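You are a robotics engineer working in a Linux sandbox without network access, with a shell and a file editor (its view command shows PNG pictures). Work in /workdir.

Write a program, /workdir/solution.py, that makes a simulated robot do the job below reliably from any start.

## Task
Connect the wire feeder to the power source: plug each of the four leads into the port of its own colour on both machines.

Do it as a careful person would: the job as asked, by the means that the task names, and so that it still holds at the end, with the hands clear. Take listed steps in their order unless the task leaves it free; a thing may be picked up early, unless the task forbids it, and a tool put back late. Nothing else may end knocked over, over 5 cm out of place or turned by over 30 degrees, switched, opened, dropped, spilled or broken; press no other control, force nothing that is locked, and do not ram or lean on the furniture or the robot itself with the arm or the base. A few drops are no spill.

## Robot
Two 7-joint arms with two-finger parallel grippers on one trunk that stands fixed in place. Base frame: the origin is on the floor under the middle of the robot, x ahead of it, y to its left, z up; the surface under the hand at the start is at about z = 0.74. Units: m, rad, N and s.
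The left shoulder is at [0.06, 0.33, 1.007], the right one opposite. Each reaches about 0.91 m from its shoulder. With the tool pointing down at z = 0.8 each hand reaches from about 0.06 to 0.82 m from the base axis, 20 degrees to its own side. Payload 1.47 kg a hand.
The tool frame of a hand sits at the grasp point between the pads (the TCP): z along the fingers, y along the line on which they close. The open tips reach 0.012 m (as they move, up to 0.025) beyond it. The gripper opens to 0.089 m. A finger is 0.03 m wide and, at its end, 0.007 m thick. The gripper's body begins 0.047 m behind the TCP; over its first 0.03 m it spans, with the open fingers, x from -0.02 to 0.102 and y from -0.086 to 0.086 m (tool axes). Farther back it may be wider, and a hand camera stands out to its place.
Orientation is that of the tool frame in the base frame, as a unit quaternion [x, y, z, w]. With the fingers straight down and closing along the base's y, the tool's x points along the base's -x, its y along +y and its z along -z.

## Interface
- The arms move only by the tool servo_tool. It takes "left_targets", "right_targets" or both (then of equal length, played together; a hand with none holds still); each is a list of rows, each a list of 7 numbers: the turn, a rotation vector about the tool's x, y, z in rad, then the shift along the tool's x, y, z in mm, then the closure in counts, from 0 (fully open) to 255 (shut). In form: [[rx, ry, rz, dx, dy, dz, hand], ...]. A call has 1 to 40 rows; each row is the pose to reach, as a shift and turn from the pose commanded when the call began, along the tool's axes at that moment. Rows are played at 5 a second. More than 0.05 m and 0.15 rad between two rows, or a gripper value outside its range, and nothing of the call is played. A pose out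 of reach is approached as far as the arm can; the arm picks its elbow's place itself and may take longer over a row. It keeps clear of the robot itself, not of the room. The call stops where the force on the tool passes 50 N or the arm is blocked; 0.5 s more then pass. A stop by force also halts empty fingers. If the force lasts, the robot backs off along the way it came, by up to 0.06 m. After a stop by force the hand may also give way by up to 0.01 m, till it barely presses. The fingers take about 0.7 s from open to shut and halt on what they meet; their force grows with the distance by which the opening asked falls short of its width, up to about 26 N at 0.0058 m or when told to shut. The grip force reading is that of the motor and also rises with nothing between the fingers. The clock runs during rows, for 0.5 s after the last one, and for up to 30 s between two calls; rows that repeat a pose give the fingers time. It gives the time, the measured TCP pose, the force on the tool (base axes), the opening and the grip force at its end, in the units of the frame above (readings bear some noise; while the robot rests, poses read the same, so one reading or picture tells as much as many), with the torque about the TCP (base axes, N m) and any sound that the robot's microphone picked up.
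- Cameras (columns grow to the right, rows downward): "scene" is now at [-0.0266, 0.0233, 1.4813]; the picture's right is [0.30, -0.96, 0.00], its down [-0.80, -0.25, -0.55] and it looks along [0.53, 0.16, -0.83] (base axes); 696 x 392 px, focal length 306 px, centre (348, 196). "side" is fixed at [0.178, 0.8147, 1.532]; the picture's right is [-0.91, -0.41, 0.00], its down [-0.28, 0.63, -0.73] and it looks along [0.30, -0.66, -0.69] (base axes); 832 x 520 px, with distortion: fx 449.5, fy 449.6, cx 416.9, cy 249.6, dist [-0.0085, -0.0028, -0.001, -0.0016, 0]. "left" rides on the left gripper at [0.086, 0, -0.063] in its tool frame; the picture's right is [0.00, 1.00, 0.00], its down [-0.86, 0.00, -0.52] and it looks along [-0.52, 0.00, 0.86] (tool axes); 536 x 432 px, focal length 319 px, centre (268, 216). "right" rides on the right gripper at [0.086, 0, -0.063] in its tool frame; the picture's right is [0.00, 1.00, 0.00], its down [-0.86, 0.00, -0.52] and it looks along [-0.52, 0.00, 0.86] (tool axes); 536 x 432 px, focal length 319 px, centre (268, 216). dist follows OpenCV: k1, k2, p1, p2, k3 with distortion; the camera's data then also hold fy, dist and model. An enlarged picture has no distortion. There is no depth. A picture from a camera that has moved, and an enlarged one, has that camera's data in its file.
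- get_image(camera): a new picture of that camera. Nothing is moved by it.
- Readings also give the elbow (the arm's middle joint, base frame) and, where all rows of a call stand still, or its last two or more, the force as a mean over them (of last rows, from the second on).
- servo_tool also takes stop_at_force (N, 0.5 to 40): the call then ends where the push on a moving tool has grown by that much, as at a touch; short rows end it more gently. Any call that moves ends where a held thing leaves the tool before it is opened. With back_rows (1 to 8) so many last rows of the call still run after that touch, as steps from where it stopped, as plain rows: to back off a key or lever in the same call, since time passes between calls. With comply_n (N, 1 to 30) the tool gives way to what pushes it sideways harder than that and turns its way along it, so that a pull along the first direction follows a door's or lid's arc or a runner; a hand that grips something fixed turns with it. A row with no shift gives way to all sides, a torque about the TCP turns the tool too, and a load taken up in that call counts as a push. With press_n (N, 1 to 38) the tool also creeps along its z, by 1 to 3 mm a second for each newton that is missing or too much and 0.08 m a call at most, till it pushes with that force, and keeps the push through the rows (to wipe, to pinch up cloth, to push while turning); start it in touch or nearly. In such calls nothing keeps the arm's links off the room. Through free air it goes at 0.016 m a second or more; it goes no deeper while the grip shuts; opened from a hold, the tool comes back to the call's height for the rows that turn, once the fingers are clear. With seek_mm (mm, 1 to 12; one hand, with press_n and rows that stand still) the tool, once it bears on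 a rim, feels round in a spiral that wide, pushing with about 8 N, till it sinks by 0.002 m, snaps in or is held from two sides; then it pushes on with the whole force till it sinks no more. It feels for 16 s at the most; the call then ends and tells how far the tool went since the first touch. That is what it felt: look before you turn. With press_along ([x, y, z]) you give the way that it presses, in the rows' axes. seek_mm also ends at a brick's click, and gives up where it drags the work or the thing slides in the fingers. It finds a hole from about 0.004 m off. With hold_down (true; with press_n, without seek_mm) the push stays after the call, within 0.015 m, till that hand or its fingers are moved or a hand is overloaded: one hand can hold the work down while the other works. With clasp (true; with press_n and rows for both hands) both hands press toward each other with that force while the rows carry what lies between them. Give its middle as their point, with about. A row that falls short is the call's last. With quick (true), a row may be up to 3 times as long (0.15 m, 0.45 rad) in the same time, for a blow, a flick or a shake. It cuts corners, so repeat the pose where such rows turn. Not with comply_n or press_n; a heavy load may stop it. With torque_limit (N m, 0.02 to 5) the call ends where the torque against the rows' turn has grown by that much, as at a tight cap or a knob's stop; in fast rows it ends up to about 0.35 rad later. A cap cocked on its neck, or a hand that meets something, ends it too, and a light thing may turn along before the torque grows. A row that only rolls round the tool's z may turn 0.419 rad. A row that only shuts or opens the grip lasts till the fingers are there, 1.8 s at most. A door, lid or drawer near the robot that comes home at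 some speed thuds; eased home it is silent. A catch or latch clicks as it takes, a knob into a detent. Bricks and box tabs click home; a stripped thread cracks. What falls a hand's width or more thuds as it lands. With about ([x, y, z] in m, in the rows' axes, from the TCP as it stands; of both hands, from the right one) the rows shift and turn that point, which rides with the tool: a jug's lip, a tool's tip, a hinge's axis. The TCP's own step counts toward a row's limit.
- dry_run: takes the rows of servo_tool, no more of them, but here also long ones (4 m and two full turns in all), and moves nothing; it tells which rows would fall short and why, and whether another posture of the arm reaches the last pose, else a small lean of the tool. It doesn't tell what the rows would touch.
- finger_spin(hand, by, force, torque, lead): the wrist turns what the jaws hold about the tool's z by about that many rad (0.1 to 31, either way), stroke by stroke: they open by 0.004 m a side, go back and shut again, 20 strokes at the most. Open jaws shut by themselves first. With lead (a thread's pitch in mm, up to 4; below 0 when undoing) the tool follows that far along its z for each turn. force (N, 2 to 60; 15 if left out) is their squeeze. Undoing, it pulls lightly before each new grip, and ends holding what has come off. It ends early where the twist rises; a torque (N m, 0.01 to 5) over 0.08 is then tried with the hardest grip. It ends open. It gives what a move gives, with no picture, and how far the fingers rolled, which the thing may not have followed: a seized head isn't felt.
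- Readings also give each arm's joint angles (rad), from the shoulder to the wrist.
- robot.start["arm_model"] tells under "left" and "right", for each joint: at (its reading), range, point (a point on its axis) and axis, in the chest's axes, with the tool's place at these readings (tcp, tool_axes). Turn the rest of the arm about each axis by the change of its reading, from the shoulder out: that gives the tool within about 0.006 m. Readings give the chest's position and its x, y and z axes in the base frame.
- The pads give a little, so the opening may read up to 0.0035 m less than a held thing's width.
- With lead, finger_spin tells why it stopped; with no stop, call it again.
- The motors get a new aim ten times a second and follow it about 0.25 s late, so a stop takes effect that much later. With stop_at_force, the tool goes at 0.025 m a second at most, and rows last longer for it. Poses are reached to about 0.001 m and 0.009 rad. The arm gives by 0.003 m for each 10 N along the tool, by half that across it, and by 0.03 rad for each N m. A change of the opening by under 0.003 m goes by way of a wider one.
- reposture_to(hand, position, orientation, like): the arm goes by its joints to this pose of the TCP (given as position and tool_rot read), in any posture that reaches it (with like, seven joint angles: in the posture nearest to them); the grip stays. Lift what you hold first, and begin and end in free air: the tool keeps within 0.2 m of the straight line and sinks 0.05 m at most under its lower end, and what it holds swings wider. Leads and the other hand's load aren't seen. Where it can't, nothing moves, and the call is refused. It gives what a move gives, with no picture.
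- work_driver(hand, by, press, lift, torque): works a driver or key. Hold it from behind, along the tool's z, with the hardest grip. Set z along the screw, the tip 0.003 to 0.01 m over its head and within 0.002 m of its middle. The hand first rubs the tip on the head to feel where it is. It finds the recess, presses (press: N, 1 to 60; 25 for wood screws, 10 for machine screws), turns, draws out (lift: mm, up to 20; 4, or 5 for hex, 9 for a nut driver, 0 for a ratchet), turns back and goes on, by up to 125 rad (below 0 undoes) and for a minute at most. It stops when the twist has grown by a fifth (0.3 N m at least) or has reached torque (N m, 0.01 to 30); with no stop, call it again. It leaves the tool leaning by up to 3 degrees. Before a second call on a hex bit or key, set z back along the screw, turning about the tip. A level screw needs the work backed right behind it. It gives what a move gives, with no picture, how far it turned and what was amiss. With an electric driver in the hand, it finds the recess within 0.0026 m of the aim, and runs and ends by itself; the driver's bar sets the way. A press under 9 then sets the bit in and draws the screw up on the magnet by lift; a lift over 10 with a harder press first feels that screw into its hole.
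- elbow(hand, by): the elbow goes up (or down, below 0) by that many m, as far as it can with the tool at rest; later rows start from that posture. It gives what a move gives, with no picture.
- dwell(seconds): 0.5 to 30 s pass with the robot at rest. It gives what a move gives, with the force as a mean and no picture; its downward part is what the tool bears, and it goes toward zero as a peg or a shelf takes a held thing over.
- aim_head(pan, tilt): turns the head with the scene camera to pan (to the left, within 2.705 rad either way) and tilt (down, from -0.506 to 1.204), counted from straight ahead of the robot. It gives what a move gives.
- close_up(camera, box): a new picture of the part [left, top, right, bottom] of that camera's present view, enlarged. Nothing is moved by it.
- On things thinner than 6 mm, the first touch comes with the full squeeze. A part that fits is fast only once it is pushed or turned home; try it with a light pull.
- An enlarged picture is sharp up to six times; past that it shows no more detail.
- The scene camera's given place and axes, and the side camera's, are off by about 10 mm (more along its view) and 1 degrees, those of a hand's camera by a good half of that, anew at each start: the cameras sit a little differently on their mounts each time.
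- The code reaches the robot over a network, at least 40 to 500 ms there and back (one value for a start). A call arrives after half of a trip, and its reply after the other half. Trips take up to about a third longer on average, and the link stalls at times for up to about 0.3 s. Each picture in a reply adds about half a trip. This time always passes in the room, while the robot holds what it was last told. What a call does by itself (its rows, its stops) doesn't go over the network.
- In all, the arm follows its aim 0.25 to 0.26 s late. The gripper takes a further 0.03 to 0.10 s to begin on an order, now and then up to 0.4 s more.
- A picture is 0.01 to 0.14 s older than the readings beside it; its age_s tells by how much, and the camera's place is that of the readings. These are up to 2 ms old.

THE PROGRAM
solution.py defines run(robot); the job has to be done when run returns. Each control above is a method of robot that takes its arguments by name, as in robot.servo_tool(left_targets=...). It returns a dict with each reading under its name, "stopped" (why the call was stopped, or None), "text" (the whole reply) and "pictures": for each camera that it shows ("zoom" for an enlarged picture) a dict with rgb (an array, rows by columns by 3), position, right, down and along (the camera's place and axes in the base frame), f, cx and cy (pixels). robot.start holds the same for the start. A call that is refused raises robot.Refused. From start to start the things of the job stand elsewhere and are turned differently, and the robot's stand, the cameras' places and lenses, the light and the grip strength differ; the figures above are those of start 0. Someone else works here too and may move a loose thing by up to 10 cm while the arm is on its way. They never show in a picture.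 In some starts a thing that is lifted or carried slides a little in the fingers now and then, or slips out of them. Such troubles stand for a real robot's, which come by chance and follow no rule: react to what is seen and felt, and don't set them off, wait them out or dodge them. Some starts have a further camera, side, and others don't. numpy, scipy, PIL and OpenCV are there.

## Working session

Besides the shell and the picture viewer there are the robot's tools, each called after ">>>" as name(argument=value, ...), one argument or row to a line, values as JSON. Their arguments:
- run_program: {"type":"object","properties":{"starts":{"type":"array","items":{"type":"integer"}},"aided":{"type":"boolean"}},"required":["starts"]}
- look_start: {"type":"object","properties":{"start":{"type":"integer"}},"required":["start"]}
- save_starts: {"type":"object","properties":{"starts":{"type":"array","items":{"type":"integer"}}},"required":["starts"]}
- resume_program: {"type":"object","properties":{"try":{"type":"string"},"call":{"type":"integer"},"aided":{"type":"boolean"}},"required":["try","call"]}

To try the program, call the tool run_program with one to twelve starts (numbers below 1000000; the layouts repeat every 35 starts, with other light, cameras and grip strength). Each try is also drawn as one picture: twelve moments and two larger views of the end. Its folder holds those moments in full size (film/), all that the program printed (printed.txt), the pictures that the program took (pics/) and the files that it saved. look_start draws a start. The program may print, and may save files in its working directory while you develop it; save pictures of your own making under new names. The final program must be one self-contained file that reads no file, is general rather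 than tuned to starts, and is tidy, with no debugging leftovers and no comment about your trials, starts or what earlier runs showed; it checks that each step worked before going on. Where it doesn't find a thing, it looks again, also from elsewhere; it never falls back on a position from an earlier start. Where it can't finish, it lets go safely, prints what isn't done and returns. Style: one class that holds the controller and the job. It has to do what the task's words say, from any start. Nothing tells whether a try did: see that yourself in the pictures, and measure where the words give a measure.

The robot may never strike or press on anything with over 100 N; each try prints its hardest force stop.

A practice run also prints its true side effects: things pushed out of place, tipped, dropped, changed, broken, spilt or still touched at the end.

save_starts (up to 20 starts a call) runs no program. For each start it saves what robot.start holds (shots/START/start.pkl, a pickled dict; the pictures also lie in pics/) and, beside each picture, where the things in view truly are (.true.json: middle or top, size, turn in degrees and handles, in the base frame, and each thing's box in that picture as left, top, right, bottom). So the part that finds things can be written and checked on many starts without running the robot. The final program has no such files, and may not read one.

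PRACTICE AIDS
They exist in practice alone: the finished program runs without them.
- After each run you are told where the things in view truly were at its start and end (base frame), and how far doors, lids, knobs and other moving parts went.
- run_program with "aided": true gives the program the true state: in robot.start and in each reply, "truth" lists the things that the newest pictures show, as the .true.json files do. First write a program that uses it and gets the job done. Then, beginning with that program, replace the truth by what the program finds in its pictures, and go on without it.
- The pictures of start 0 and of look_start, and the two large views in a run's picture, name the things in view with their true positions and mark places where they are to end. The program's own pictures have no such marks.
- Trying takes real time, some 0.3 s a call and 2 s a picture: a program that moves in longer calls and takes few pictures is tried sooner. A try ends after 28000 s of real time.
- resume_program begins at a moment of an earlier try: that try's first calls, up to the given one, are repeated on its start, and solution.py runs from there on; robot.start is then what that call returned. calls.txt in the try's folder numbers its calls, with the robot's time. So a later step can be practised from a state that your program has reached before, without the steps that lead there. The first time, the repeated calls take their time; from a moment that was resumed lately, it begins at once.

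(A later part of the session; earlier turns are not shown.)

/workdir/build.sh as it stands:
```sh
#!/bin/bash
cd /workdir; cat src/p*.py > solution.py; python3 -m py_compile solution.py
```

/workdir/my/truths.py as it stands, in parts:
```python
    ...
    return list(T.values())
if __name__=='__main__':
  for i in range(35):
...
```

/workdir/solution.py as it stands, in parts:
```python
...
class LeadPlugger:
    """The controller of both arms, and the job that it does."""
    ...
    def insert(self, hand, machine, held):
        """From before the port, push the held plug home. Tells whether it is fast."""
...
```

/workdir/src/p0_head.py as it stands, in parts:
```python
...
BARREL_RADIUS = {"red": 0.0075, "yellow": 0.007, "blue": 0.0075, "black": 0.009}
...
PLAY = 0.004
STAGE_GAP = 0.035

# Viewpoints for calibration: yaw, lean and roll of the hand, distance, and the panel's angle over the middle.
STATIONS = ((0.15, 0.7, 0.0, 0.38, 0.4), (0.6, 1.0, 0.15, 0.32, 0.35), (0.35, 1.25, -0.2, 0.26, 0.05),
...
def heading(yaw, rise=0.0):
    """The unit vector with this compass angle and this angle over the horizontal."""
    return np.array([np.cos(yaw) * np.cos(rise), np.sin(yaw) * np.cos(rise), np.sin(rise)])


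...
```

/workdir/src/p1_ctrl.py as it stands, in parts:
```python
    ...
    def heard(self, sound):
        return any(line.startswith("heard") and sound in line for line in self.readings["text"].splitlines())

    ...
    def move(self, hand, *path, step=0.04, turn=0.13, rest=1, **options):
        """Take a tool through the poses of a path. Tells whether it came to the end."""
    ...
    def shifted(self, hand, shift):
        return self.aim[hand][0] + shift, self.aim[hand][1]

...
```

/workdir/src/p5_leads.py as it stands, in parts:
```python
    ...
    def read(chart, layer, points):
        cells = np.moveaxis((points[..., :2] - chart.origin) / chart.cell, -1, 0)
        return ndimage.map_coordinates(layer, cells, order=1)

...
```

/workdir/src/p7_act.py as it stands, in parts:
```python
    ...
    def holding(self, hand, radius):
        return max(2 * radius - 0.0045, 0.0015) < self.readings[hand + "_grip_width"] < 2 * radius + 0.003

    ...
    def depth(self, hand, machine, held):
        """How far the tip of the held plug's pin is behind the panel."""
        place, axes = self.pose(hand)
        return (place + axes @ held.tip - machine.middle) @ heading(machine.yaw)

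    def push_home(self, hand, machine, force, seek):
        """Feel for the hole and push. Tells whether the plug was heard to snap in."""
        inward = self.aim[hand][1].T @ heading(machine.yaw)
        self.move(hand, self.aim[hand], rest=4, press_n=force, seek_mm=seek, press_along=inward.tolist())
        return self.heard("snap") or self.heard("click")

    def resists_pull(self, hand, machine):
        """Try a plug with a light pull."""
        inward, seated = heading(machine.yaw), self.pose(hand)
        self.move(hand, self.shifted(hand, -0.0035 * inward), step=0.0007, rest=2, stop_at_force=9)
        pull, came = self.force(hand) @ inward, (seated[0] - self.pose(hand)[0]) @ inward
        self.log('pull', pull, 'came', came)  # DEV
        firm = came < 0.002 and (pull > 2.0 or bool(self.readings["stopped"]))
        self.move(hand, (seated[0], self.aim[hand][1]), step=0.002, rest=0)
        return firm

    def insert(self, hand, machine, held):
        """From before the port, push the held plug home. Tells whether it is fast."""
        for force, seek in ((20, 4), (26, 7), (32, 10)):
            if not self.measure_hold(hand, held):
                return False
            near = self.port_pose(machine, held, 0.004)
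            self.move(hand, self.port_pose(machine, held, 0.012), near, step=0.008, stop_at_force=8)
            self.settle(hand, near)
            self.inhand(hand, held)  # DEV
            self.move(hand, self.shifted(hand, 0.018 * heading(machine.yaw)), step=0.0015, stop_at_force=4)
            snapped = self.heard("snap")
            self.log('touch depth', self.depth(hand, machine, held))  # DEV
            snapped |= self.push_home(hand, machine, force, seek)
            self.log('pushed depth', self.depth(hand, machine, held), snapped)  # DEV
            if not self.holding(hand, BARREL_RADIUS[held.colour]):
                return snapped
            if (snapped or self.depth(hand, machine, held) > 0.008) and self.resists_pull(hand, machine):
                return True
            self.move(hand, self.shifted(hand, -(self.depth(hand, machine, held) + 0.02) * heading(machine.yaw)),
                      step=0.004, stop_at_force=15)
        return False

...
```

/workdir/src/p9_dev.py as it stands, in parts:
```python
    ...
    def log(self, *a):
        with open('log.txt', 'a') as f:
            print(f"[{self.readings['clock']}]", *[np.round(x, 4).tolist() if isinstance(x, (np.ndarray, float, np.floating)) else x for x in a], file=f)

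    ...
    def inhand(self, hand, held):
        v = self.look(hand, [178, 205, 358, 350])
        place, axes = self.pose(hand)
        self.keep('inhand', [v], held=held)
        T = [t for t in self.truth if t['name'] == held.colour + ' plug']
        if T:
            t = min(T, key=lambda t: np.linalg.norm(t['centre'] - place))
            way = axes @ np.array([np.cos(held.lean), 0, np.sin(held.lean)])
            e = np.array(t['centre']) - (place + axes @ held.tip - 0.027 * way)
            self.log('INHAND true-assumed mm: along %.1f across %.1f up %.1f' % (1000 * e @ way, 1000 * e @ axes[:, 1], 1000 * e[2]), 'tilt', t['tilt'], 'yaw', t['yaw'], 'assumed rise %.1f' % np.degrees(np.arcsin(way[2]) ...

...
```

```bash
cd /workdir && cat > my/lg.sh <<'E'
#!/bin/bash
# lg.sh run t0 t1
awk -v a=$2 -v b=$3 '{t=substr($1,2)+0; if (t>=a && t<=b) print}' /workdir/runs/$1/log.txt | cut -c1-${4:-330}
E
chmod +x my/lg.sh; my/lg.sh 008_start7 57.1 80; echo; my/lg.sh 008_start7 329 357 420; echo;  my/lg.sh 008_start7 452 491 420
```

```text
[63.0]    . l [0.5491, 0.419, 0.8106] err 2.0 0.003 F [0.2, 0.0, 0.0] w 0.0236 q [-0.8, 0.4, 0.6, 2.1, -0.3, 0.7, 1.5] stops so far: 1
[64.0]    . l [0.5505, 0.4196, 0.7858] err 0.9 0.003 F [-0.1, -0.3, -0.7] w 0.0236 q [-0.7, 0.4, 0.6, 2.1, -0.4, 0.7, 1.6] stops so far: 1
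[67.3]    . l [0.5507, 0.4203, 0.7667] err 0.4 0.003 F [0.1, 0.3, 0.0] w 0.0236 q [-0.7, 0.5, 0.5, 2.1, -0.4, 0.6, 1.6] stops so far: 1
[68.8]    . l [0.5508, 0.4203, 0.7668] err 0.4 0.002 F [-0.1, -0.1, -0.3] w 0.0148 q [-0.7, 0.5, 0.5, 2.1, -0.4, 0.6, 1.6] stops so far: 1
[70.1]    . l [0.5505, 0.4196, 0.8066] err 0.4 0.003 F [-0.1, -0.3, 0.2] w 0.0148 q [-0.8, 0.4, 0.6, 2.1, -0.3, 0.7, 1.6] stops so far: 1
[72.8]    . l [0.52, 0.4041, 0.7874] err 1.3 0.004 F [-0.4, 0.0, -0.8] w 0.0148 q [-0.9, 0.4, 0.7, 2.2, -0.4, 0.6, 0.9] stops so far: 1
[75.1]    . l [0.5206, 0.4047, 0.7674] err 0.3 0.004 F [0.7, -0.3, 1.8] w 0.0148 q [-0.8, 0.4, 0.7, 2.2, -0.5, 0.6, 0.9] stops so far: 1
[76.6]    . l [0.5205, 0.4059, 0.7677] err 0.9 0.004 F [0.2, -0.4, 0.0] w 0.0234 q [-0.8, 0.4, 0.7, 2.2, -0.5, 0.6, 0.9] stops so far: 1
[78.1]    . l [0.5208, 0.4055, 0.8076] err 0.6 0.004 F [-0.4, -0.1, 1.1] w 0.0231 q [-0.9, 0.3, 0.7, 2.2, -0.4, 0.7, 0.8] stops so far: 1
[78.1] ===  red not in

[329.6]    . l [0.4947, 0.2358, 0.8355] err 1.1 0.004 F [-0.5, -1.0, 0.0] w 0.0149 q [-1.8, -0.6, 2.2, 2.9, -0.0, -1.0, 0.6] stops so far: 1
[329.6] kept 27 inhand
[329.6] INHAND true-assumed mm: along -0.9 across 0.0 up -1.0 tilt 90 yaw -92.0 assumed rise 0.0
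[332.5]    . l [0.526, 0.2348, 0.8102] err 0.7 0.002 F [1.0, -0.1, -0.5] w 0.0149 q [-2.0, -0.7, 2.3, 2.7, -0.1, -1.0, 0.7] stops so far: 1
[333.6]    . l [0.5264, 0.2347, 0.8102] err 1.0 0.002 F [0.0, 0.2, -0.7] w 0.0149 q [-2.0, -0.7, 2.3, 2.7, -0.1, -1.0, 0.7] stops so far: 1
[333.6] kept 28 inhand
[333.6] INHAND true-assumed mm: along -0.6 across -0.2 up -0.7 tilt 90 yaw -92.0 assumed rise 0.0
[335.9]    . l [0.5325, 0.2345, 0.81] err 12.9 0.003 F [0.5, -0.2, 0.1] w 0.0149 q [-2.0, -0.7, 2.3, 2.7, -0.1, -1.0, 0.7] stops so far: 1 stopped in row 7 (left hand): the force on the tool changed by as much as was asked; the commanded pose now li
[335.9] touch depth 0.0018
[353.8]    . l [0.5431, 0.2335, 0.8119] err 10.9 0.024 F [-6.6, 1.9, 0.5] w 0.0149 q [-2.0, -0.8, 2.2, 2.7, -0.1, -0.9, 0.7] the left tool went since the first touch: [0.005, -0.0006, 0.0019] stops so far: 1
[353.8] pushed depth 0.0122 False
[356.1]    . l [0.543, 0.2334, 0.8118] err 3.4 0.004 F [-0.3, 2.6, -1.1] w 0.0149 q [-2.0, -0.8, 2.2, 2.7, -0.1, -0.9, 0.7] stops so far: 1
[356.1] pull -0.4225 came 0.0001

[452.5]    . r [0.5658, -0.0178, 0.8115] err 1.1 0.004 F [-0.2, 0.1, -0.7] w 0.0141 q [-0.0, 0.6, 0.8, 2.1, -2.0, 1.0, 2.3] stops so far: 1
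[452.5] kept 40 inhand
[452.5] INHAND true-assumed mm: along -1.1 across 0.2 up -1.2 tilt 90 yaw -94.0 assumed rise -0.1
[455.5]    . r [0.5775, -0.0182, 0.8113] err 7.3 0.002 F [2.8, 1.5, -1.7] w 0.0141 q [-0.0, 0.6, 0.8, 2.1, -2.0, 0.9, 2.3] stops so far: 1 stopped in row 10 (right hand): the force on the tool changed by as much as was asked; the commanded pose now 
[455.5] touch depth 0.0069
[473.0]    . r [0.5839, -0.0174, 0.8141] err 7.0 0.068 F [-4.0, 3.1, -4.9] w 0.0137 q [0.0, 0.6, 0.7, 2.1, -2.0, 0.9, 2.2] the right tool went since the first touch: [0.0043, 0.0008, 0.0026] stops so far: 1
[473.0] pushed depth 0.0131 False
[475.3]    . r [0.5837, -0.0176, 0.814] err 3.3 0.005 F [1.1, 6.1, -6.3] w 0.0137 q [0.0, 0.6, 0.7, 2.1, -2.0, 0.9, 2.2] stops so far: 1
[475.3] pull 0.7748 came 0.0002
[476.6]    . r [0.5838, -0.0177, 0.8141] err 0.3 0.002 F [-4.4, 5.1, -6.2] w 0.0137 q [0.0, 0.6, 0.7, 2.1, -2.0, 0.9, 2.2] stops so far: 1
[478.1]    . r [0.583, -0.0183, 0.8135] err 32.1 0.014 F [-0.4, 2.2, -2.5] w 0.0141 q [0.0, 0.6, 0.7, 2.1, -2.0, 0.9, 2.2] stops so far: 1 stopped in row 4 (right hand): the force on the tool changed by as much as was asked; the commanded pose now l
[478.1] kept 41 inhand
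[478.1] INHAND true-assumed mm: along -2.2 across -0.3 up -1.2 tilt 86 yaw -91.0 assumed rise -0.1
[479.6]    . r [0.583, -0.0185, 0.8135] err 16.6 0.052 F [0.6, 2.5, -3.7] w 0.0141 q [0.0, 0.6, 0.7, 2.1, -2.0, 0.9, 2.2] stops so far: 1 stopped in row 2 (right hand): the force on the tool changed by as much as was asked; the commanded pose now l
[479.6] kept 42 inhand
[479.6] INHAND true-assumed mm: along -2.2 across -0.3 up -1.1 tilt 86 yaw -91.0 assumed rise -0.2
[481.2]    . r [0.5831, -0.0184, 0.8136] err 17.6 0.021 F [0.2, 1.7, -4.0] w 0.0141 q [0.0, 0.6, 0.7, 2.1, -2.0, 0.9, 2.2] stops so far: 1 stopped in row 3 (right hand): the force on the tool changed by as much as was asked; the commanded pose now l
[481.2] touch depth 0.0125
[488.4]    . r [0.5872, -0.0178, 0.8127] err 4.4 0.037 F [-2.1, 0.8, -3.0] w 0.0136 q [0.0, 0.6, 0.7, 2.0, -2.0, 0.9, 2.2] the right tool went since the first touch: [0.0041, 0.0003, -0.0008] heard: snap stops so far: 1 stopped in row 5 (right hand): it sank and bears again, or is held from two sides; the commanded pose is now t
[488.4] pushed depth 0.0158 True
[490.7]    . r [0.5871, -0.0179, 0.8126] err 3.4 0.003 F [4.7, 1.9, -2.6] w 0.0136 q [0.0, 0.6, 0.7, 2.0, -2.0, 0.9, 2.2] stops so far: 1
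[490.7] pull 4.5926 came 0.0001
```

```bash
cd /workdir && cat > my/k.py <<'E'
"""helpers for kept records"""
import sys,pickle,glob,cv2,numpy as np,importlib
sys.path.insert(0,'/workdir'); sys.path.insert(0,'/workdir/my')
import solution as S
from collections import Counter
def load(run,n):
    f=glob.glob(f'/workdir/runs/{run}/k{int(n):03d}_*.pkl')[0]
    d=pickle.load(open(f,'rb'))
    P=S.LeadPlugger.__new__(S.LeadPlugger)
    P.mount=d['mount'];P.machines=d['machines'];P.table=d['table'];P.gains={};P.readings={'clock':d['clock']};P.setbacks=Counter()
    P.log=lambda *a:None
    for v in d['views']:
        v.rgb=cv2.imdecode(v.rgb,1).astype(np.float32)*v.gains; P.gains[v.camera]=v.gains
    d['name']=f.split('_')[-1][:-4]
    return P,d
def bgr(v): return np.ascontiguousarray(v.rgb.clip(0,255).astype(np.uint8)[...,::-1])
def tile(ims,cols,out,maxw=1700):
    H=max(i.shape[0] for i in ims);W=max(i.shape[1] for i in ims)
    ims=[cv2.copyMakeBorder(i,0,H-i.shape[0],0,W-i.shape[1],0) for i in ims]
    while len(ims)%cols: ims.append(np.zeros_like(ims[0]))
    im=np.vstack([np.hstack(ims[i:i+cols]) for i in range(0,len(ims),cols)])
    if im.shape[1]>maxw:
        k=maxw/im.shape[1]; im=cv2.resize(im,None,fx=k,fy=k,interpolation=cv2.INTER_AREA)
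    cv2.imwrite(out,im)
if __name__=='__main__':
    run=sys.argv[1]; cols=int(sys.argv[2]); ims=[]
    for n in sys.argv[3:]:
        P,d=load(run,n)
        for v in d['views']:
            im=bgr(v); cv2.putText(im,f"{n} {d['name']} {v.camera}",(5,18),0,0.55,(0,255,255),1); ims.append(im)
    tile(ims,cols,'/workdir/my/out.png')
E
python3 my/k.py 008_start7 4 2 19 5 6 7 18 28 29 41 42
```

```text
(no output)
```

View /workdir/my/out.png

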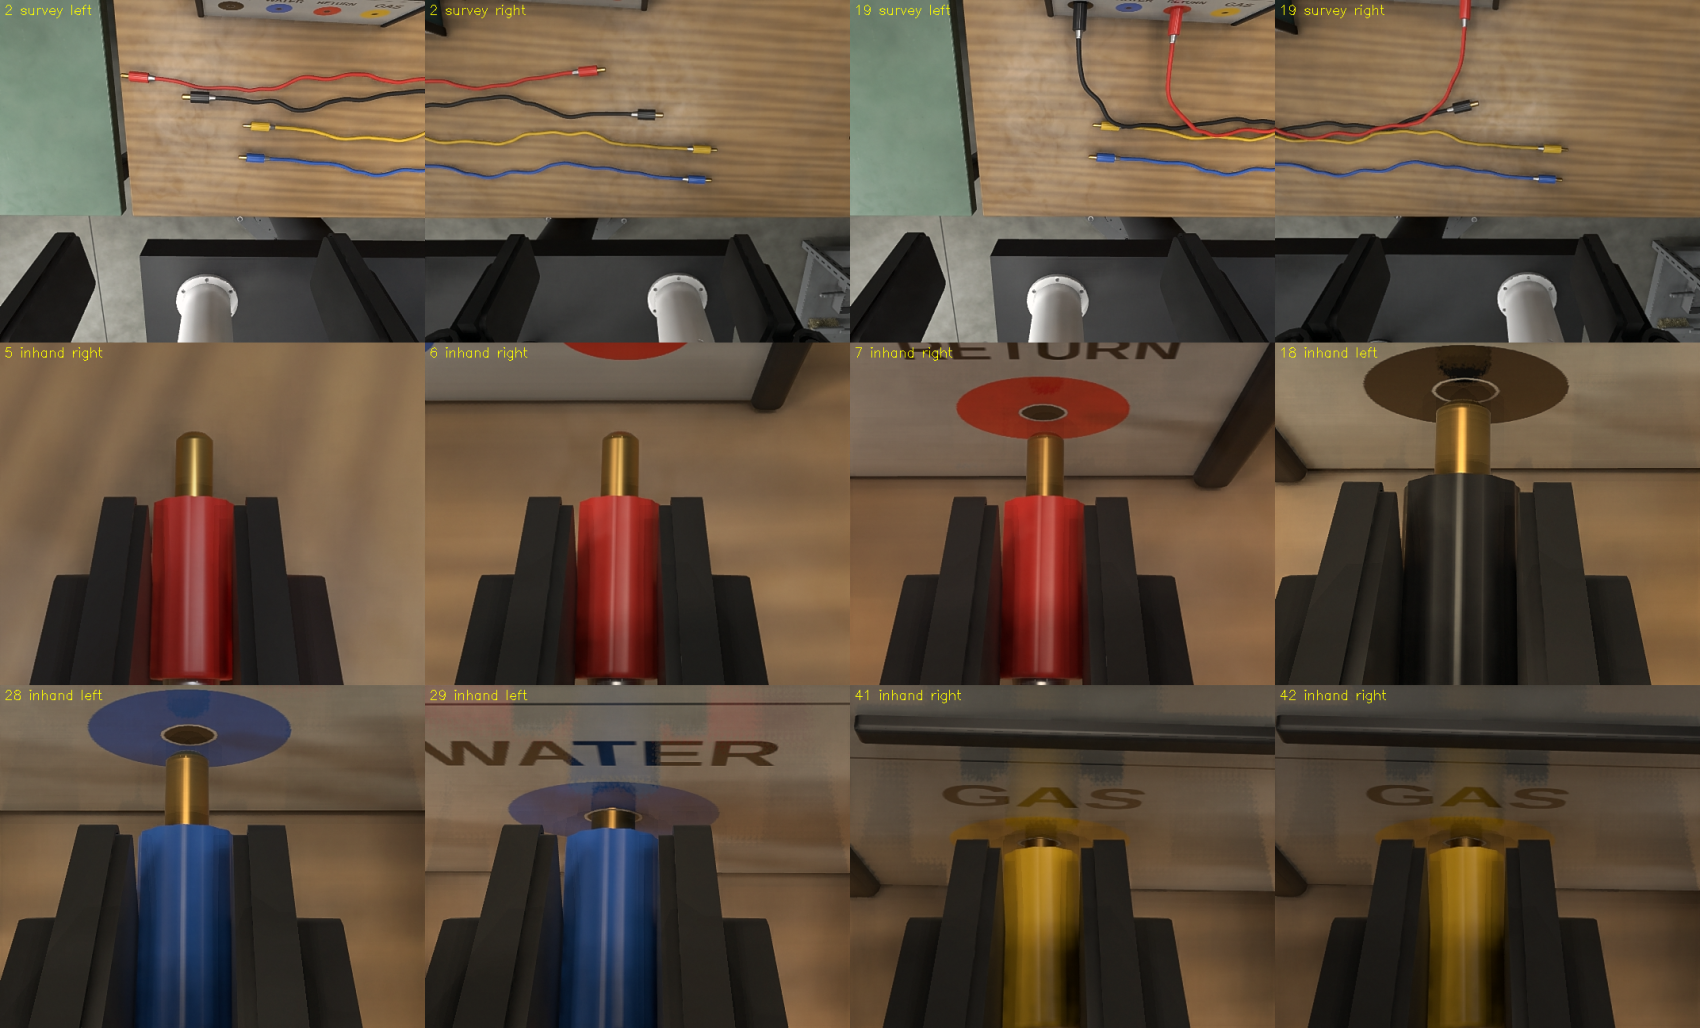

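```bash
cd /workdir && python3 - <<'E'
import re
s=open('src/p7_act.py').read()
old=s[s.index('    def push_home'):s.index('    def resists_pull')]
new='''    def press(self, hand, machine, rows, **options):
        """Push a held plug toward its panel. Tells whether it was heard to snap in."""
        inward = self.aim[hand][1].T @ heading(machine.yaw)
        self.move(hand, self.aim[hand], rest=rows, press_along=inward.tolist(), **options)
        return self.heard("snap")

    def push_home(self, hand, machine, held, force, seek):
        """Ease the pin into its hole, feeling for that if need be, and push. Tells whether the plug snapped in."""
        self.move(hand, self.shifted(hand, 0.018 * heading(machine.yaw)), step=0.0015, stop_at_force=4)
        self.log('touch depth', self.depth(hand, machine, held))  # DEV
        snapped = self.heard("snap") or self.press(hand, machine, 7, press_n=7)
        self.log('eased depth', self.depth(hand, machine, held), snapped)  # DEV
        if not snapped and self.depth(hand, machine, held) < ENTERED:
            snapped = self.press(hand, machine, 4, press_n=force, seek_mm=seek)
            self.log('SEEK depth', self.depth(hand, machine, held), snapped)  # DEV
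        if not snapped and self.depth(hand, machine, held) > ENTERED:
            snapped = self.press(hand, machine, 7, press_n=force)
        self.log('pushed depth', self.depth(hand, machine, held), snapped)  # DEV
        return snapped

'''
s=s.replace(old,new)
old=s[s.index("            self.move(hand, self.shifted(hand, 0.018 * heading(machine.yaw)), step=0.0015, stop_at_force=4)\n            snapped"):s.index("            if not self.holding(hand, BARREL_RADIUS[held.colour]):\n                return snapped")]
s=s.replace(old,"            snapped = self.push_home(hand, machine, held, force, seek)\n")
s=s.replace("> 0.008) and self.resists_pull","> ENTERED) and self.resists_pull")
open('src/p7_act.py','w').write(s)
s=open('src/p0_head.py').read()
s=s.replace("STAGE_GAP = 0.035\n","STAGE_GAP = 0.035\nENTERED = 0.006\n")
open('src/p0_head.py','w').write(s)
s=open('src/p9_dev.py').read()
s=s.replace("[178, 205, 358, 350]","[148, 205, 388, 398]")
open('src/p9_dev.py','w').write(s)
E
./build.sh
```

```text
(no output)
```

>>> run_program(
  starts=[1,2,3,4,5,6,13,19],
  aided=true,
)

```text
start 1: the program ran to its end; ended at 1617 s after 820 calls; force stops 0; side effects: none; picture: runs/009_start1/film.png
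truly, at the start (base frame, m): blue water hose middle [0.436, 0.025, 0.745]; blue plug middle [0.406, 0.326, 0.747], turned 5.0 degrees; blue plug middle [0.473, -0.275, 0.747], turned -173.0 degrees; yellow gas hose middle [0.397, -0.007, 0.743]; yellow plug middle [0.457, 0.289, 0.747], turned -9.0 degrees; yellow plug middle [0.333, -0.303, 0.747], turned 168.0 degrees; black power cable middle [0.515, 0.146, 0.744]; black plug middle [0.506, 0.448, 0.749], turned 1.0 degrees; black plug middle [0.52, -0.156, 0.749], turned -179.0 degrees; red return hose middle [0.595, 0.126, 0.744]; red plug middle [0.617, 0.427, 0.747], turned -5.0 degrees; red plug middle [0.568, -0.175, 0.747], turned 175.0 degrees
truly, at the end (base frame, m): blue water hose middle [0.481, -0.006, 0.746]; blue plug middle [0.419, 0.289, 0.748], turned 13.0 degrees; blue plug middle [0.526, -0.303, 0.747], turned -176.0 degrees; yellow gas hose middle [0.463, -0.024, 0.753]; yellow plug middle [0.686, 0.139, 0.79], turned -81.0 degrees; yellow plug middle [0.33, -0.287, 0.747], turned 166.0 degrees; black power cable middle [0.507, 0.158, 0.744]; black plug middle [0.541, 0.456, 0.749], turned -13.0 degrees; black plug middle [0.504, -0.144, 0.749], turned -178.0 degrees; red return hose middle [0.559, 0.08, 0.744]; red plug middle [0.602, 0.376, 0.748], turned -18.0 degrees; red plug middle [0.539, -0.218, 0.751], turned 164.0 degrees
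truly, parts that move: white sample box lid flap turns from 90 (shut) to 0 (open) degrees: 0 at the start, 0 to 0 on the way, 0 at the end; white sample box left lid wing turns from 90 (shut) to 0 (open) degrees: 0 at the start, 0 to 0 on the way, 0 at the end; white sample box lid turns from 90 (shut) to 0 (open) degrees: 0 at the start, 0 to 0 on the way, 0 at the end; white sample box right lid wing turns from 90 (shut) to 0 (open) degrees: 0 at the start, 0 to 0 on the way, 0 at the end
open ['red', 'yellow', 'blue', 'black', 'red', 'yellow', 'blue', 'black'] setbacks {'red': 4, 'black': 3, 'blue': 1, 'yellow': 1}

start 2: the program ran to its end; ended at 1179 s after 693 calls; force stops 0; side effects: none; picture: runs/009_start2/film.png
truly, at the start (base frame, m): blue water hose middle [0.44, -0.055, 0.744]; blue plug middle [0.412, 0.246, 0.747], turned 5.0 degrees; blue plug middle [0.469, -0.356, 0.747], turned -175.0 degrees; yellow gas hose middle [0.535, 0.108, 0.745]; yellow plug middle [0.566, 0.407, 0.747], turned -10.0 degrees; yellow plug middle [0.567, -0.191, 0.748], turned -163.0 degrees; black power cable middle [0.55, -0.027, 0.744]; black plug middle [0.574, 0.275, 0.749], turned -1.0 degrees; black plug middle [0.507, -0.326, 0.749], turned 172.0 degrees; red return hose middle [0.608, 0.083, 0.744]; red plug middle [0.609, 0.386, 0.747], turned 4.0 degrees; red plug middle [0.599, -0.219, 0.747], turned 179.0 degrees
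truly, at the end (base frame, m): blue water hose middle [0.448, 0.031, 0.756]; blue plug middle [0.398, 0.317, 0.748], turned 0.0 degrees; blue plug middle [0.626, -0.172, 0.789], turned -95.0 degrees; yellow gas hose middle [0.508, 0.007, 0.762]; yellow plug middle [0.674, 0.081, 0.789], turned -81.0 degrees; yellow plug middle [0.635, -0.046, 0.79], turned -92.0 degrees; black power cable middle [0.439, -0.001, 0.746]; black plug middle [0.509, 0.283, 0.749], turned -26.0 degrees; black plug middle [0.488, -0.291, 0.749], turned -155.0 degrees; red return hose middle [0.508, -0.034, 0.754]; red plug middle [0.663, 0.145, 0.789], turned -81.0 degrees; red plug middle [0.563, -0.298, 0.748], turned -147.0 degrees
truly, parts that move: white sample box lid flap turns from 90 (shut) to 0 (open) degrees: 0 at the start, 0 to 0 on the way, 0 at the end; white sample box lid turns from 90 (shut) to 0 (open) degrees: 0 at the start, 0 to 0 on the way, 0 at the end; white sample box left lid wing turns from 90 (shut) to 0 (open) degrees: 0 at the start, 0 to 0 on the way, 0 at the end; white sample box right lid wing turns from 90 (shut) to 0 (open) degrees: 0 at the start, 0 to 0 on the way, 0 at the end
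open ['red', 'yellow', 'blue', 'black', 'red', 'yellow', 'blue', 'black'] setbacks {'red': 3, 'yellow': 1, 'black': 4, 'blue': 1}

start 3: the program ran to its end; ended at 997 s after 642 calls; force stops 0; side effects: none; picture: runs/009_start3/film.png
truly, at the start (base frame, m): blue water hose middle [0.418, 0.124, 0.745]; blue plug middle [0.407, 0.424, 0.747], turned 2.0 degrees; blue plug middle [0.381, -0.168, 0.748], turned 158.0 degrees; yellow gas hose middle [0.394, 0.007, 0.743]; yellow plug middle [0.33, 0.302, 0.747], turned 13.0 degrees; yellow plug middle [0.458, -0.288, 0.747], turned -169.0 degrees; black power cable middle [0.509, -0.08, 0.747]; black plug middle [0.441, 0.215, 0.749], turned -166.0 degrees; black plug middle [0.552, -0.379, 0.75], turned 2.0 degrees; red return hose middle [0.526, -0.012, 0.744]; red plug middle [0.503, 0.285, 0.747], turned 10.0 degrees; red plug middle [0.5, -0.309, 0.747], turned 176.0 degrees
truly, at the end (base frame, m): blue water hose middle [0.413, 0.142, 0.745]; blue plug middle [0.448, 0.44, 0.748], turned -9.0 degrees; blue plug middle [0.379, -0.157, 0.748], turned 170.0 degrees; yellow gas hose middle [0.403, -0.01, 0.743]; yellow plug middle [0.36, 0.286, 0.747], turned 5.0 degrees; yellow plug middle [0.452, -0.306, 0.747], turned -172.0 degrees; black power cable middle [0.408, 0.037, 0.75]; black plug middle [0.488, 0.326, 0.749], turned 160.0 degrees; black plug middle [0.388, -0.26, 0.749], turned 2.0 degrees; red return hose middle [0.451, -0.12, 0.744]; red plug middle [0.464, 0.179, 0.748], turned -12.0 degrees; red plug middle [0.493, -0.419, 0.748], turned -168.0 degrees
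truly, parts that move: white sample box lid flap turns from 90 (shut) to 0 (open) degrees: 0 at the start, 0 to 0 on the way, 0 at the end; white sample box lid turns from 90 (shut) to 0 (open) degrees: 0 at the start, 0 to 0 on the way, 0 at the end; white sample box right lid wing turns from 90 (shut) to 0 (open) degrees: 0 at the start, 0 to 0 on the way, 0 at the end
open ['red', 'yellow', 'blue', 'black', 'red', 'yellow', 'blue', 'black'] setbacks {'red': 2, 'black': 4, 'blue': 1, 'yellow': 2}

start 4: the program ran to its end; ended at 1008 s after 661 calls; force stops 1, the hardest at 50 N; side effects: none; picture: runs/009_start4/film.png
truly, at the start (base frame, m): blue water hose middle [0.297, 0.161, 0.744]; blue plug middle [0.313, 0.463, 0.747], turned -3.0 degrees; blue plug middle [0.281, -0.14, 0.747], turned 177.0 degrees; yellow gas hose middle [0.398, 0.131, 0.743]; yellow plug middle [0.407, 0.432, 0.747], turned -2.0 degrees; yellow plug middle [0.388, -0.17, 0.747], turned -179.0 degrees; black power cable middle [0.437, -0.007, 0.744]; black plug middle [0.513, 0.284, 0.749], turned -21.0 degrees; black plug middle [0.419, -0.307, 0.749], turned -177.0 degrees; red return hose middle [0.513, 0.173, 0.744]; red plug middle [0.561, 0.472, 0.747], turned -10.0 degrees; red plug middle [0.459, -0.124, 0.747], turned 170.0 degrees; power source middle [0.721, 0.237, 0.855], turned -90.0 degrees
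truly, at the end (base frame, m): blue water hose middle [0.451, 0.074, 0.774]; blue plug middle [0.577, 0.268, 0.79], turned -89.0 degrees; blue plug middle [0.575, -0.12, 0.79], turned -84.0 degrees; yellow gas hose middle [0.418, 0.083, 0.763]; yellow plug middle [0.578, 0.141, 0.79], turned -91.0 degrees; yellow plug middle [0.561, 0.007, 0.79], turned -83.0 degrees; black power cable middle [0.414, 0.113, 0.754]; black plug middle [0.473, 0.373, 0.749], turned -37.0 degrees; black plug middle [0.568, -0.057, 0.79], turned -84.0 degrees; red return hose middle [0.436, -0.007, 0.756]; red plug middle [0.493, 0.259, 0.749], turned 155.0 degrees; red plug middle [0.579, -0.184, 0.79], turned 96.0 degrees; white sample box lid flap middle [0.417, -0.599, 0.741], turned to 0.0 degrees (shut 90.0, open 0.0)
truly, parts that move: white sample box lid flap turns from 90 (shut) to 0 (open) degrees: 0 at the start, 0 to 0 on the way, 0 at the end
open ['red', 'black', 'red'] setbacks {'red': 3, 'black': 8}

start 5: the program ran to its end; ended at 1258 s after 752 calls; force stops 0; side effects: none; picture: runs/009_start5/film.png
truly, at the start (base frame, m): blue water hose middle [0.332, -0.083, 0.744]; blue plug middle [0.326, 0.219, 0.747], turned 1.0 degrees; blue plug middle [0.339, -0.385, 0.747], turned -179.0 degrees; yellow gas hose middle [0.428, -0.02, 0.743]; yellow plug middle [0.425, 0.282, 0.747], turned 0.0 degrees; yellow plug middle [0.429, -0.322, 0.747], turned -180.0 degrees; black power cable middle [0.528, 0.019, 0.746]; black plug middle [0.47, 0.315, 0.749], turned 10.0 degrees; black plug middle [0.585, -0.277, 0.749], turned -169.0 degrees; red return hose middle [0.513, 0.118, 0.744]; red plug middle [0.482, 0.419, 0.747], turned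 6.0 degrees; red plug middle [0.54, -0.182, 0.747], turned -174.0 degrees
truly, at the end (base frame, m): blue water hose middle [0.47, 0.033, 0.765]; blue plug middle [0.598, 0.221, 0.789], turned -71.0 degrees; blue plug middle [0.611, -0.143, 0.79], turned -93.0 degrees; yellow gas hose middle [0.428, 0.155, 0.752]; yellow plug middle [0.427, 0.428, 0.747], turned -19.0 degrees; yellow plug middle [0.612, -0.015, 0.789], turned -92.0 degrees; black power cable middle [0.432, -0.004, 0.744]; black plug middle [0.519, 0.282, 0.749], turned -23.0 degrees; black plug middle [0.431, -0.3, 0.749], turned -165.0 degrees; red return hose middle [0.484, -0.033, 0.761]; red plug middle [0.62, 0.16, 0.789], turned -71.0 degrees; red plug middle [0.608, -0.207, 0.789], turned -93.0 degrees
truly, parts that move: white sample box lid flap turns from 90 (shut) to 0 (open) degrees: 0 at the start, 0 to 0 on the way, 0 at the end; white sample box lid turns from 90 (shut) to 0 (open) degrees: 0 at the start, 0 to 0 on the way, 0 at the end; white sample box left lid wing turns from 90 (shut) to 0 (open) degrees: 0 at the start, 0 to 0 on the way, 0 at the end
open ['red', 'yellow', 'blue', 'black', 'yellow', 'black'] setbacks {'black': 6, 'red': 3, 'yellow': 1, 'blue': 2}

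start 6: the program ran to its end; ended at 949 s after 531 calls; force stops 0; side effects: none; picture: runs/009_start6/film.png
truly, at the start (base frame, m): blue water hose middle [0.366, -0.07, 0.745]; blue plug middle [0.306, 0.223, 0.747], turned 9.0 degrees; blue plug middle [0.382, -0.365, 0.747], turned 174.0 degrees; yellow gas hose middle [0.383, -0.086, 0.743]; yellow plug middle [0.397, 0.211, 0.747], turned 12.0 degrees; yellow plug middle [0.297, -0.372, 0.747], turned 164.0 degrees; black power cable middle [0.509, 0.0, 0.744]; black plug middle [0.46, 0.299, 0.749], turned 9.0 degrees; black plug middle [0.554, -0.298, 0.749], turned -171.0 degrees; red return hose middle [0.554, -0.079, 0.744]; red plug middle [0.527, 0.222, 0.747], turned 5.0 degrees; red plug middle [0.575, -0.38, 0.747], turned -175.0 degrees
truly, at the end (base frame, m): blue water hose middle [0.386, 0.045, 0.755]; blue plug middle [0.287, 0.32, 0.748], turned 10.0 degrees; blue plug middle [0.594, -0.139, 0.789], turned -95.0 degrees; yellow gas hose middle [0.408, -0.047, 0.753]; yellow plug middle [0.577, 0.128, 0.79], turned -95.0 degrees; yellow plug middle [0.344, -0.333, 0.747], turned 172.0 degrees; black power cable middle [0.48, 0.131, 0.763]; black plug middle [0.596, 0.319, 0.79], turned -94.0 degrees; black plug middle [0.602, -0.075, 0.79], turned -96.0 degrees; red return hose middle [0.463, 0.001, 0.766]; red plug middle [0.583, 0.192, 0.79], turned 85.0 degrees; red plug middle [0.59, -0.203, 0.79], turned 84.0 degrees
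truly, parts that move: white sample box lid flap turns from 90 (shut) to 0 (open) degrees: 0 at the start, 0 to 0 on the way, 0 at the end; white sample box right lid wing turns from 90 (shut) to 0 (open) degrees: 0 at the start, 0 to 0 on the way, 0 at the end; white sample box lid turns from 90 (shut) to 0 (open) degrees: 0 at the start, 0 to 0 on the way, 0 at the end; white sample box left lid wing turns from 90 (shut) to 0 (open) degrees: 0 at the start, 0 to 0 on the way, 0 at the end
open ['blue', 'yellow', 'blue'] setbacks {'red': 1, 'black': 1, 'yellow': 4, 'blue': 1}

start 13: the program ran to its end; ended at 968 s after 585 calls; force stops 1, the hardest at 50 N; side effects: none; picture: runs/009_start13/film.png
truly, at the start (base frame, m): blue water hose middle [0.266, 0.005, 0.744]; blue plug middle [0.298, 0.306, 0.747], turned -6.0 degrees; blue plug middle [0.233, -0.295, 0.747], turned 174.0 degrees; yellow gas hose middle [0.397, 0.139, 0.745]; yellow plug middle [0.4, 0.44, 0.747], turned -5.0 degrees; yellow plug middle [0.456, -0.153, 0.748], turned -153.0 degrees; black power cable middle [0.394, 0.023, 0.746]; black plug middle [0.405, 0.325, 0.749], turned -1.0 degrees; black plug middle [0.365, -0.277, 0.749], turned 173.0 degrees; red return hose middle [0.475, 0.097, 0.744]; red plug middle [0.452, 0.398, 0.747], turned 4.0 degrees; red plug middle [0.493, -0.204, 0.747], turned -176.0 degrees
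truly, at the end (base frame, m): blue water hose middle [0.334, 0.061, 0.755]; blue plug middle [0.531, 0.254, 0.789], turned -71.0 degrees; blue plug middle [0.238, -0.217, 0.748], turned 169.0 degrees; yellow gas hose middle [0.376, 0.238, 0.755]; yellow plug middle [0.343, 0.527, 0.747], turned 0.0 degrees; yellow plug middle [0.543, 0.031, 0.79], turned -98.0 degrees; black power cable middle [0.381, 0.142, 0.755]; black plug middle [0.436, 0.409, 0.749], turned -24.0 degrees; black plug middle [0.534, -0.033, 0.789], turned -98.0 degrees; red return hose middle [0.399, 0.016, 0.763]; red plug middle [0.55, 0.193, 0.79], turned -73.0 degrees; red plug middle [0.516, -0.159, 0.79], turned -98.0 degrees; white sample box lid flap middle [0.417, -0.599, 0.741], turned to 0.0 degrees (shut 90.0, open 0.0)
truly, parts that move: white sample box lid flap turns from 90 (shut) to 0 (open) degrees: 0 at the start, 0 to 0 on the way, 0 at the end; white sample box right lid wing turns from 90 (shut) to 0 (open) degrees: 0 at the start, 0 to 0 on the way, 0 at the end; white sample box lid turns from 90 (shut) to 0 (open) degrees: 0 at the start, 0 to 0 on the way, 0 at the end; white sample box left lid wing turns from 90 (shut) to 0 (open) degrees: 0 at the start, 0 to 0 on the way, 0 at the end
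open ['red', 'yellow', 'blue', 'black', 'blue'] setbacks {'red': 2, 'black': 1, 'yellow': 4, 'blue': 3}

start 19: the program ran to its end; ended at 1204 s after 650 calls; force stops 0; side effects: none; picture: runs/009_start19/film.png
truly, at the start (base frame, m): blue water hose middle [0.32, 0.051, 0.745]; blue plug middle [0.322, 0.353, 0.747], turned 1.0 degrees; blue plug middle [0.323, -0.252, 0.747], turned -179.0 degrees; yellow gas hose middle [0.32, 0.054, 0.743]; yellow plug middle [0.256, 0.344, 0.747], turned 4.0 degrees; yellow plug middle [0.383, -0.238, 0.747], turned -169.0 degrees; black power cable middle [0.412, -0.009, 0.744]; black plug middle [0.399, 0.293, 0.749], turned 2.0 degrees; black plug middle [0.42, -0.311, 0.749], turned -178.0 degrees; red return hose middle [0.457, 0.034, 0.744]; red plug middle [0.452, 0.336, 0.747], turned 1.0 degrees; red plug middle [0.457, -0.267, 0.747], turned -180.0 degrees; power source middle [0.638, 0.204, 0.855], turned -80.0 degrees; wire feeder middle [0.651, -0.131, 0.835], turned -86.0 degrees
truly, at the end (base frame, m): blue water hose middle [0.303, 0.059, 0.745]; blue plug middle [0.354, 0.354, 0.748], turned -14.0 degrees; blue plug middle [0.31, -0.242, 0.748], turned -169.0 degrees; yellow gas hose middle [0.359, 0.048, 0.763]; yellow plug middle [0.512, 0.086, 0.79], turned -82.0 degrees; yellow plug middle [0.502, -0.045, 0.79], turned -86.0 degrees; black power cable middle [0.405, -0.006, 0.744]; black plug middle [0.376, 0.294, 0.749], turned 1.0 degrees; black plug middle [0.459, -0.302, 0.749], turned -165.0 degrees; red return hose middle [0.334, 0.072, 0.747]; red plug middle [0.377, 0.368, 0.748], turned 167.0 degrees; red plug middle [0.358, -0.224, 0.748], turned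 15.0 degrees; white sample box lid flap middle [0.417, -0.65, 0.741], turned to 0.0 degrees (shut 90.0, open 0.0)
truly, parts that move: white sample box lid flap turns from 90 (shut) to 0 (open) degrees: 0 at the start, 0 to 0 on the way, 0 at the end; white sample box left lid wing turns from 90 (shut) to 0 (open) degrees: 0 at the start, 0 to 0 on the way, 0 at the end
open ['red', 'yellow', 'blue', 'black', 'red', 'blue', 'black'] setbacks {'red': 2, 'black': 3, 'blue': 1, 'yellow': 5}
```

```bash
cd /workdir && cat > my/sm.sh <<'E'
#!/bin/bash
grep -v '^\[[0-9.]*\]    \.' /workdir/runs/$1/log.txt | grep -v -e kept -e '^ports' | cut -c1-${2:-150}
E
chmod +x my/sm.sh; my/sm.sh 009_start1 130 | grep -v -e errands -e plans | head -70
```

```text
[63.5] calib 64 rms px 0.1637 x [0.003, -0.0066, -0.0029, -0.0013, 0.0001, -0.0088, 0.0047, -0.0029, 0.0055, 0.0055, -0.0002, 0.00
[73.6] lay out left spot [0.6171, 0.4258, 0.7473] r 0.0075 lean -0.3 cost 0.0298 clutter 0 to [0.5871, 0.4108, 0.7473] 1.0
[99.7] ===  red not in
[106.0] lay out right spot [0.568, -0.1706, 0.7473] r 0.0075 lean 0.0 cost 0.0147 clutter 0 to [0.568, -0.1406, 0.7473] -1.25
[132.0] ===  red not in
[139.4] deliver right lean 0.96
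[146.0] hover black [0.5202, -0.1547, 0.7488] -1.5477 [0.94, 0.98, 0.0, 1.0, 0.0, 0.56, 0.0] clutter 0 moved 0.0015 0.0054
[153.3] INHAND true-assumed mm: along -0.7 across -0.0 up 0.2 tilt 90 yaw -179.0 assumed rise -0.1
[159.2] INHAND true-assumed mm: along -1.1 across 0.1 up -0.3 tilt 90 yaw -90.0 assumed rise 0.0
[165.2] INHAND true-assumed mm: along -1.1 across -0.3 up 0.0 tilt 90 yaw -90.0 assumed rise 0.0
[168.3] touch depth 0.0037
[170.8] eased depth 0.0093 False
[173.3] pushed depth 0.0149 True
[175.6] pull -14.0124 came 0.0
[179.7] INHAND true-assumed mm: along -1.2 across 0.2 up 0.1 tilt 90 yaw -88.0 assumed rise -0.1
[182.1] INHAND true-assumed mm: along -1.3 across -0.3 up 0.3 tilt 91 yaw -88.0 assumed rise 0.5
[184.6] touch depth 0.0093
[187.1] eased depth 0.0101 False
[189.6] pushed depth 0.0156 True
[191.8] pull -19.7722 came 0.0
[196.0] INHAND true-assumed mm: along -1.6 across -0.7 up -0.6 tilt 89 yaw -88.0 assumed rise 0.9
[198.4] INHAND true-assumed mm: along -0.9 across -0.4 up -0.4 tilt 89 yaw -88.0 assumed rise 1.5
[200.8] touch depth 0.0104
[203.3] eased depth 0.0104 False
[205.8] pushed depth 0.0174 True
[208.1] pull -26.0895 came 0.0
[224.4] ===  black not in
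[232.0] deliver right lean 0.96
[238.3] hover red [0.5669, -0.1448, 0.7473] -1.3511 [0.97, 0.99, 0.0, 0.78, 0.0, 0.6, 0.0] clutter 0 moved 0.0007 0.005
[247.1] INHAND true-assumed mm: along -0.4 across -0.5 up 0.7 tilt 90 yaw -167.0 assumed rise -0.0
[252.8] INHAND true-assumed mm: along -1.1 across -0.8 up 0.2 tilt 90 yaw -89.0 assumed rise 0.3
[258.9] INHAND true-assumed mm: along -0.7 across 0.2 up 0.4 tilt 91 yaw -89.0 assumed rise 0.3
[262.3] touch depth 0.0067
[264.8] eased depth 0.0095 False
[267.3] pushed depth 0.0112 False
[269.5] pull -14.803 came 0.0001
[273.5] INHAND true-assumed mm: along -1.6 across -0.4 up -0.1 tilt 88 yaw -89.0 assumed rise 0.3
[276.0] INHAND true-assumed mm: along -1.7 across 0.5 up 0.1 tilt 95 yaw -90.0 assumed rise 1.5
[278.2] touch depth 0.0023
[280.7] eased depth 0.0026 False
[297.8] SEEK depth 0.0064 False
[300.3] pushed depth 0.0136 False
[302.6] pull -15.0472 came -0.0005
[306.7] INHAND true-assumed mm: along -7.9 across 0.4 up 1.3 tilt 139 yaw -93.0 assumed rise 1.1
[309.3] INHAND true-assumed mm: along -7.5 across 0.2 up 0.9 tilt 141 yaw -94.0 assumed rise 2.6
[312.0] touch depth 0.0163
[314.4] eased depth 0.0164 False
[316.9] pushed depth 0.0189 False
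[319.3] pull -24.4861 came 0.0001
[335.0] ===  red not in
[342.3] deliver left lean 0.96
[348.5] hover red [0.5818, 0.4451, 0.7473] 1.2209 [0.97, 0.99, 0.0, 1.0, 0.0, 0.72, 0.0] clutter 0 moved 0.0005 0.0045
[358.5] INHAND true-assumed mm: along -1.1 across 0.4 up 0.7 tilt 90 yaw -20.0 assumed rise 0.0
[364.8] ===  red not in
[371.8] deliver left lean 0.96
[378.4] hover black [0.5019, 0.4468, 0.7488] 1.5532 [0.9, 0.94, 0.02, 1.0, 0.0, 0.61, 0.0] clutter 0 moved 0.0005 0.0042
[385.7] INHAND true-assumed mm: along -0.8 across -0.1 up 0.2 tilt 90 yaw -1.0 assumed rise 0.0
[391.2] INHAND true-assumed mm: along -0.0 across 0.4 up 0.5 tilt 90 yaw -80.0 assumed rise 0.1
[394.6] INHAND true-assumed mm: along -1.2 across -0.3 up 0.3 tilt 90 yaw -80.0 assumed rise 0.1
[398.0] touch depth 0.0048
[400.5] eased depth 0.0082 False
[403.0] pushed depth 0.0139 True
[405.4] pull -14.0723 came 0.0001
[409.6] INHAND true-assumed mm: along -0.9 across 0.1 up 0.7 tilt 89 yaw -80.0 assumed rise 0.1
[412.0] INHAND true-assumed mm: along -1.4 across 0.0 up 0.5 tilt 90 yaw -80.0 assumed rise 0.7
[414.6] touch depth 0.0083
[417.1] eased depth 0.0083 False
[419.6] pushed depth 0.016 True
[422.1] pull -18.5215 came 0.0001
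[426.3] INHAND true-assumed mm: along -2.3 across -0.0 up 0.5 tilt 88 yaw -81.0 assumed rise 1.1
```

```bash
cd /workdir && my/lg.sh 009_start1 165 183 400 | grep -v kept; my/lg.sh 009_start1 357 365 400| grep -v kept; grep -n "press_n" runs/009_start1/calls.txt | head -3 | cut -c1-400
```

```text
[165.2]    . r [0.6099, -0.0435, 0.8089] err 1.1 0.005 F [-0.2, 0.0, 0.0] w 0.0178 q [0.0, 0.6, 0.6, 2.1, -2.1, 0.7, 2.3]
[165.2] INHAND true-assumed mm: along -1.1 across -0.3 up 0.0 tilt 90 yaw -90.0 assumed rise 0.0
[168.3]    . r [0.6185, -0.0433, 0.8088] err 9.8 0.008 F [0.2, 2.8, -0.7] w 0.0178 q [0.0, 0.6, 0.6, 2.0, -2.2, 0.7, 2.3] stopped in row 8 (right hand): the force on the tool changed by as much as was asked; the commanded pose now l
[168.3] touch depth 0.0037
[170.8]    . r [0.6242, -0.043, 0.8087] err 5.8 0.009 F [-6.5, 1.7, 2.8] w 0.0178 q [0.0, 0.6, 0.6, 2.0, -2.2, 0.7, 2.3]
[170.8] eased depth 0.0093 False
[173.3]    . r [0.63, -0.0426, 0.8072] err 6.0 0.014 F [-19.8, -3.6, 6.1] w 0.0178 q [0.0, 0.6, 0.6, 2.0, -2.1, 0.7, 2.2] heard: snap
[173.3] pushed depth 0.0149 True
[175.6]    . r [0.63, -0.0427, 0.8071] err 3.5 0.003 F [-14.0, -0.8, 4.5] w 0.0178 q [0.0, 0.6, 0.6, 2.0, -2.1, 0.7, 2.2]
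[175.6] pull -14.0124 came 0.0
[176.9]    . r [0.6301, -0.0426, 0.8072] err 0.1 0.003 F [-19.0, -3.1, 6.4] w 0.0178 q [0.0, 0.6, 0.6, 2.0, -2.1, 0.7, 2.2]
[179.7]    . r [0.6061, -0.0451, 0.8078] err 11.2 0.017 F [-0.2, 0.5, -0.5] w 0.0178 q [0.0, 0.6, 0.6, 2.1, -2.2, 0.7, 2.3] heard: pop
[179.7] INHAND true-assumed mm: along -1.2 across 0.2 up 0.1 tilt 90 yaw -88.0 assumed rise -0.1
[182.1]    . r [0.62, -0.0437, 0.8084] err 9.2 0.012 F [-1.8, 1.6, -2.2] w 0.0178 q [0.0, 0.6, 0.6, 2.0, -2.2, 0.7, 2.3]
[182.1] INHAND true-assumed mm: along -1.3 across -0.3 up 0.3 tilt 91 yaw -88.0 assumed rise 0.5
[358.5]    . l [0.5754, 0.429, 0.7667] err 1.6 0.002 F [0.9, -0.4, 0.7] w 0.0147 q [-0.1, 0.6, 0.2, 2.1, -1.5, 1.0, 2.6]
[358.5] INHAND true-assumed mm: along -1.1 across 0.4 up 0.7 tilt 90 yaw -20.0 assumed rise 0.0
[361.5]    . l [0.5836, 0.3756, 0.8332] err 186.0 0.826 F [-0.1, -1.2, 0.6] w 0.0 q [-0.1, 0.3, 0.3, 2.2, -1.6, 0.9, 2.4] stopped in row 8 (left hand): the held thing left the tool; the commanded pose is now the measured one
[363.2]    . l [0.5833, 0.3774, 0.833] err 1.8 0.006 F [0.3, 0.3, -0.2] w 0.0229 q [-0.1, 0.3, 0.3, 2.2, -1.6, 0.9, 2.4]
[364.8]    . l [0.5634, 0.3739, 0.8724] err 1.8 0.005 F [0.2, 0.4, 0.3] w 0.0229 q [-0.1, 0.2, 0.3, 2.3, -1.5, 0.9, 2.3]
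[364.8] ===  red not in
```

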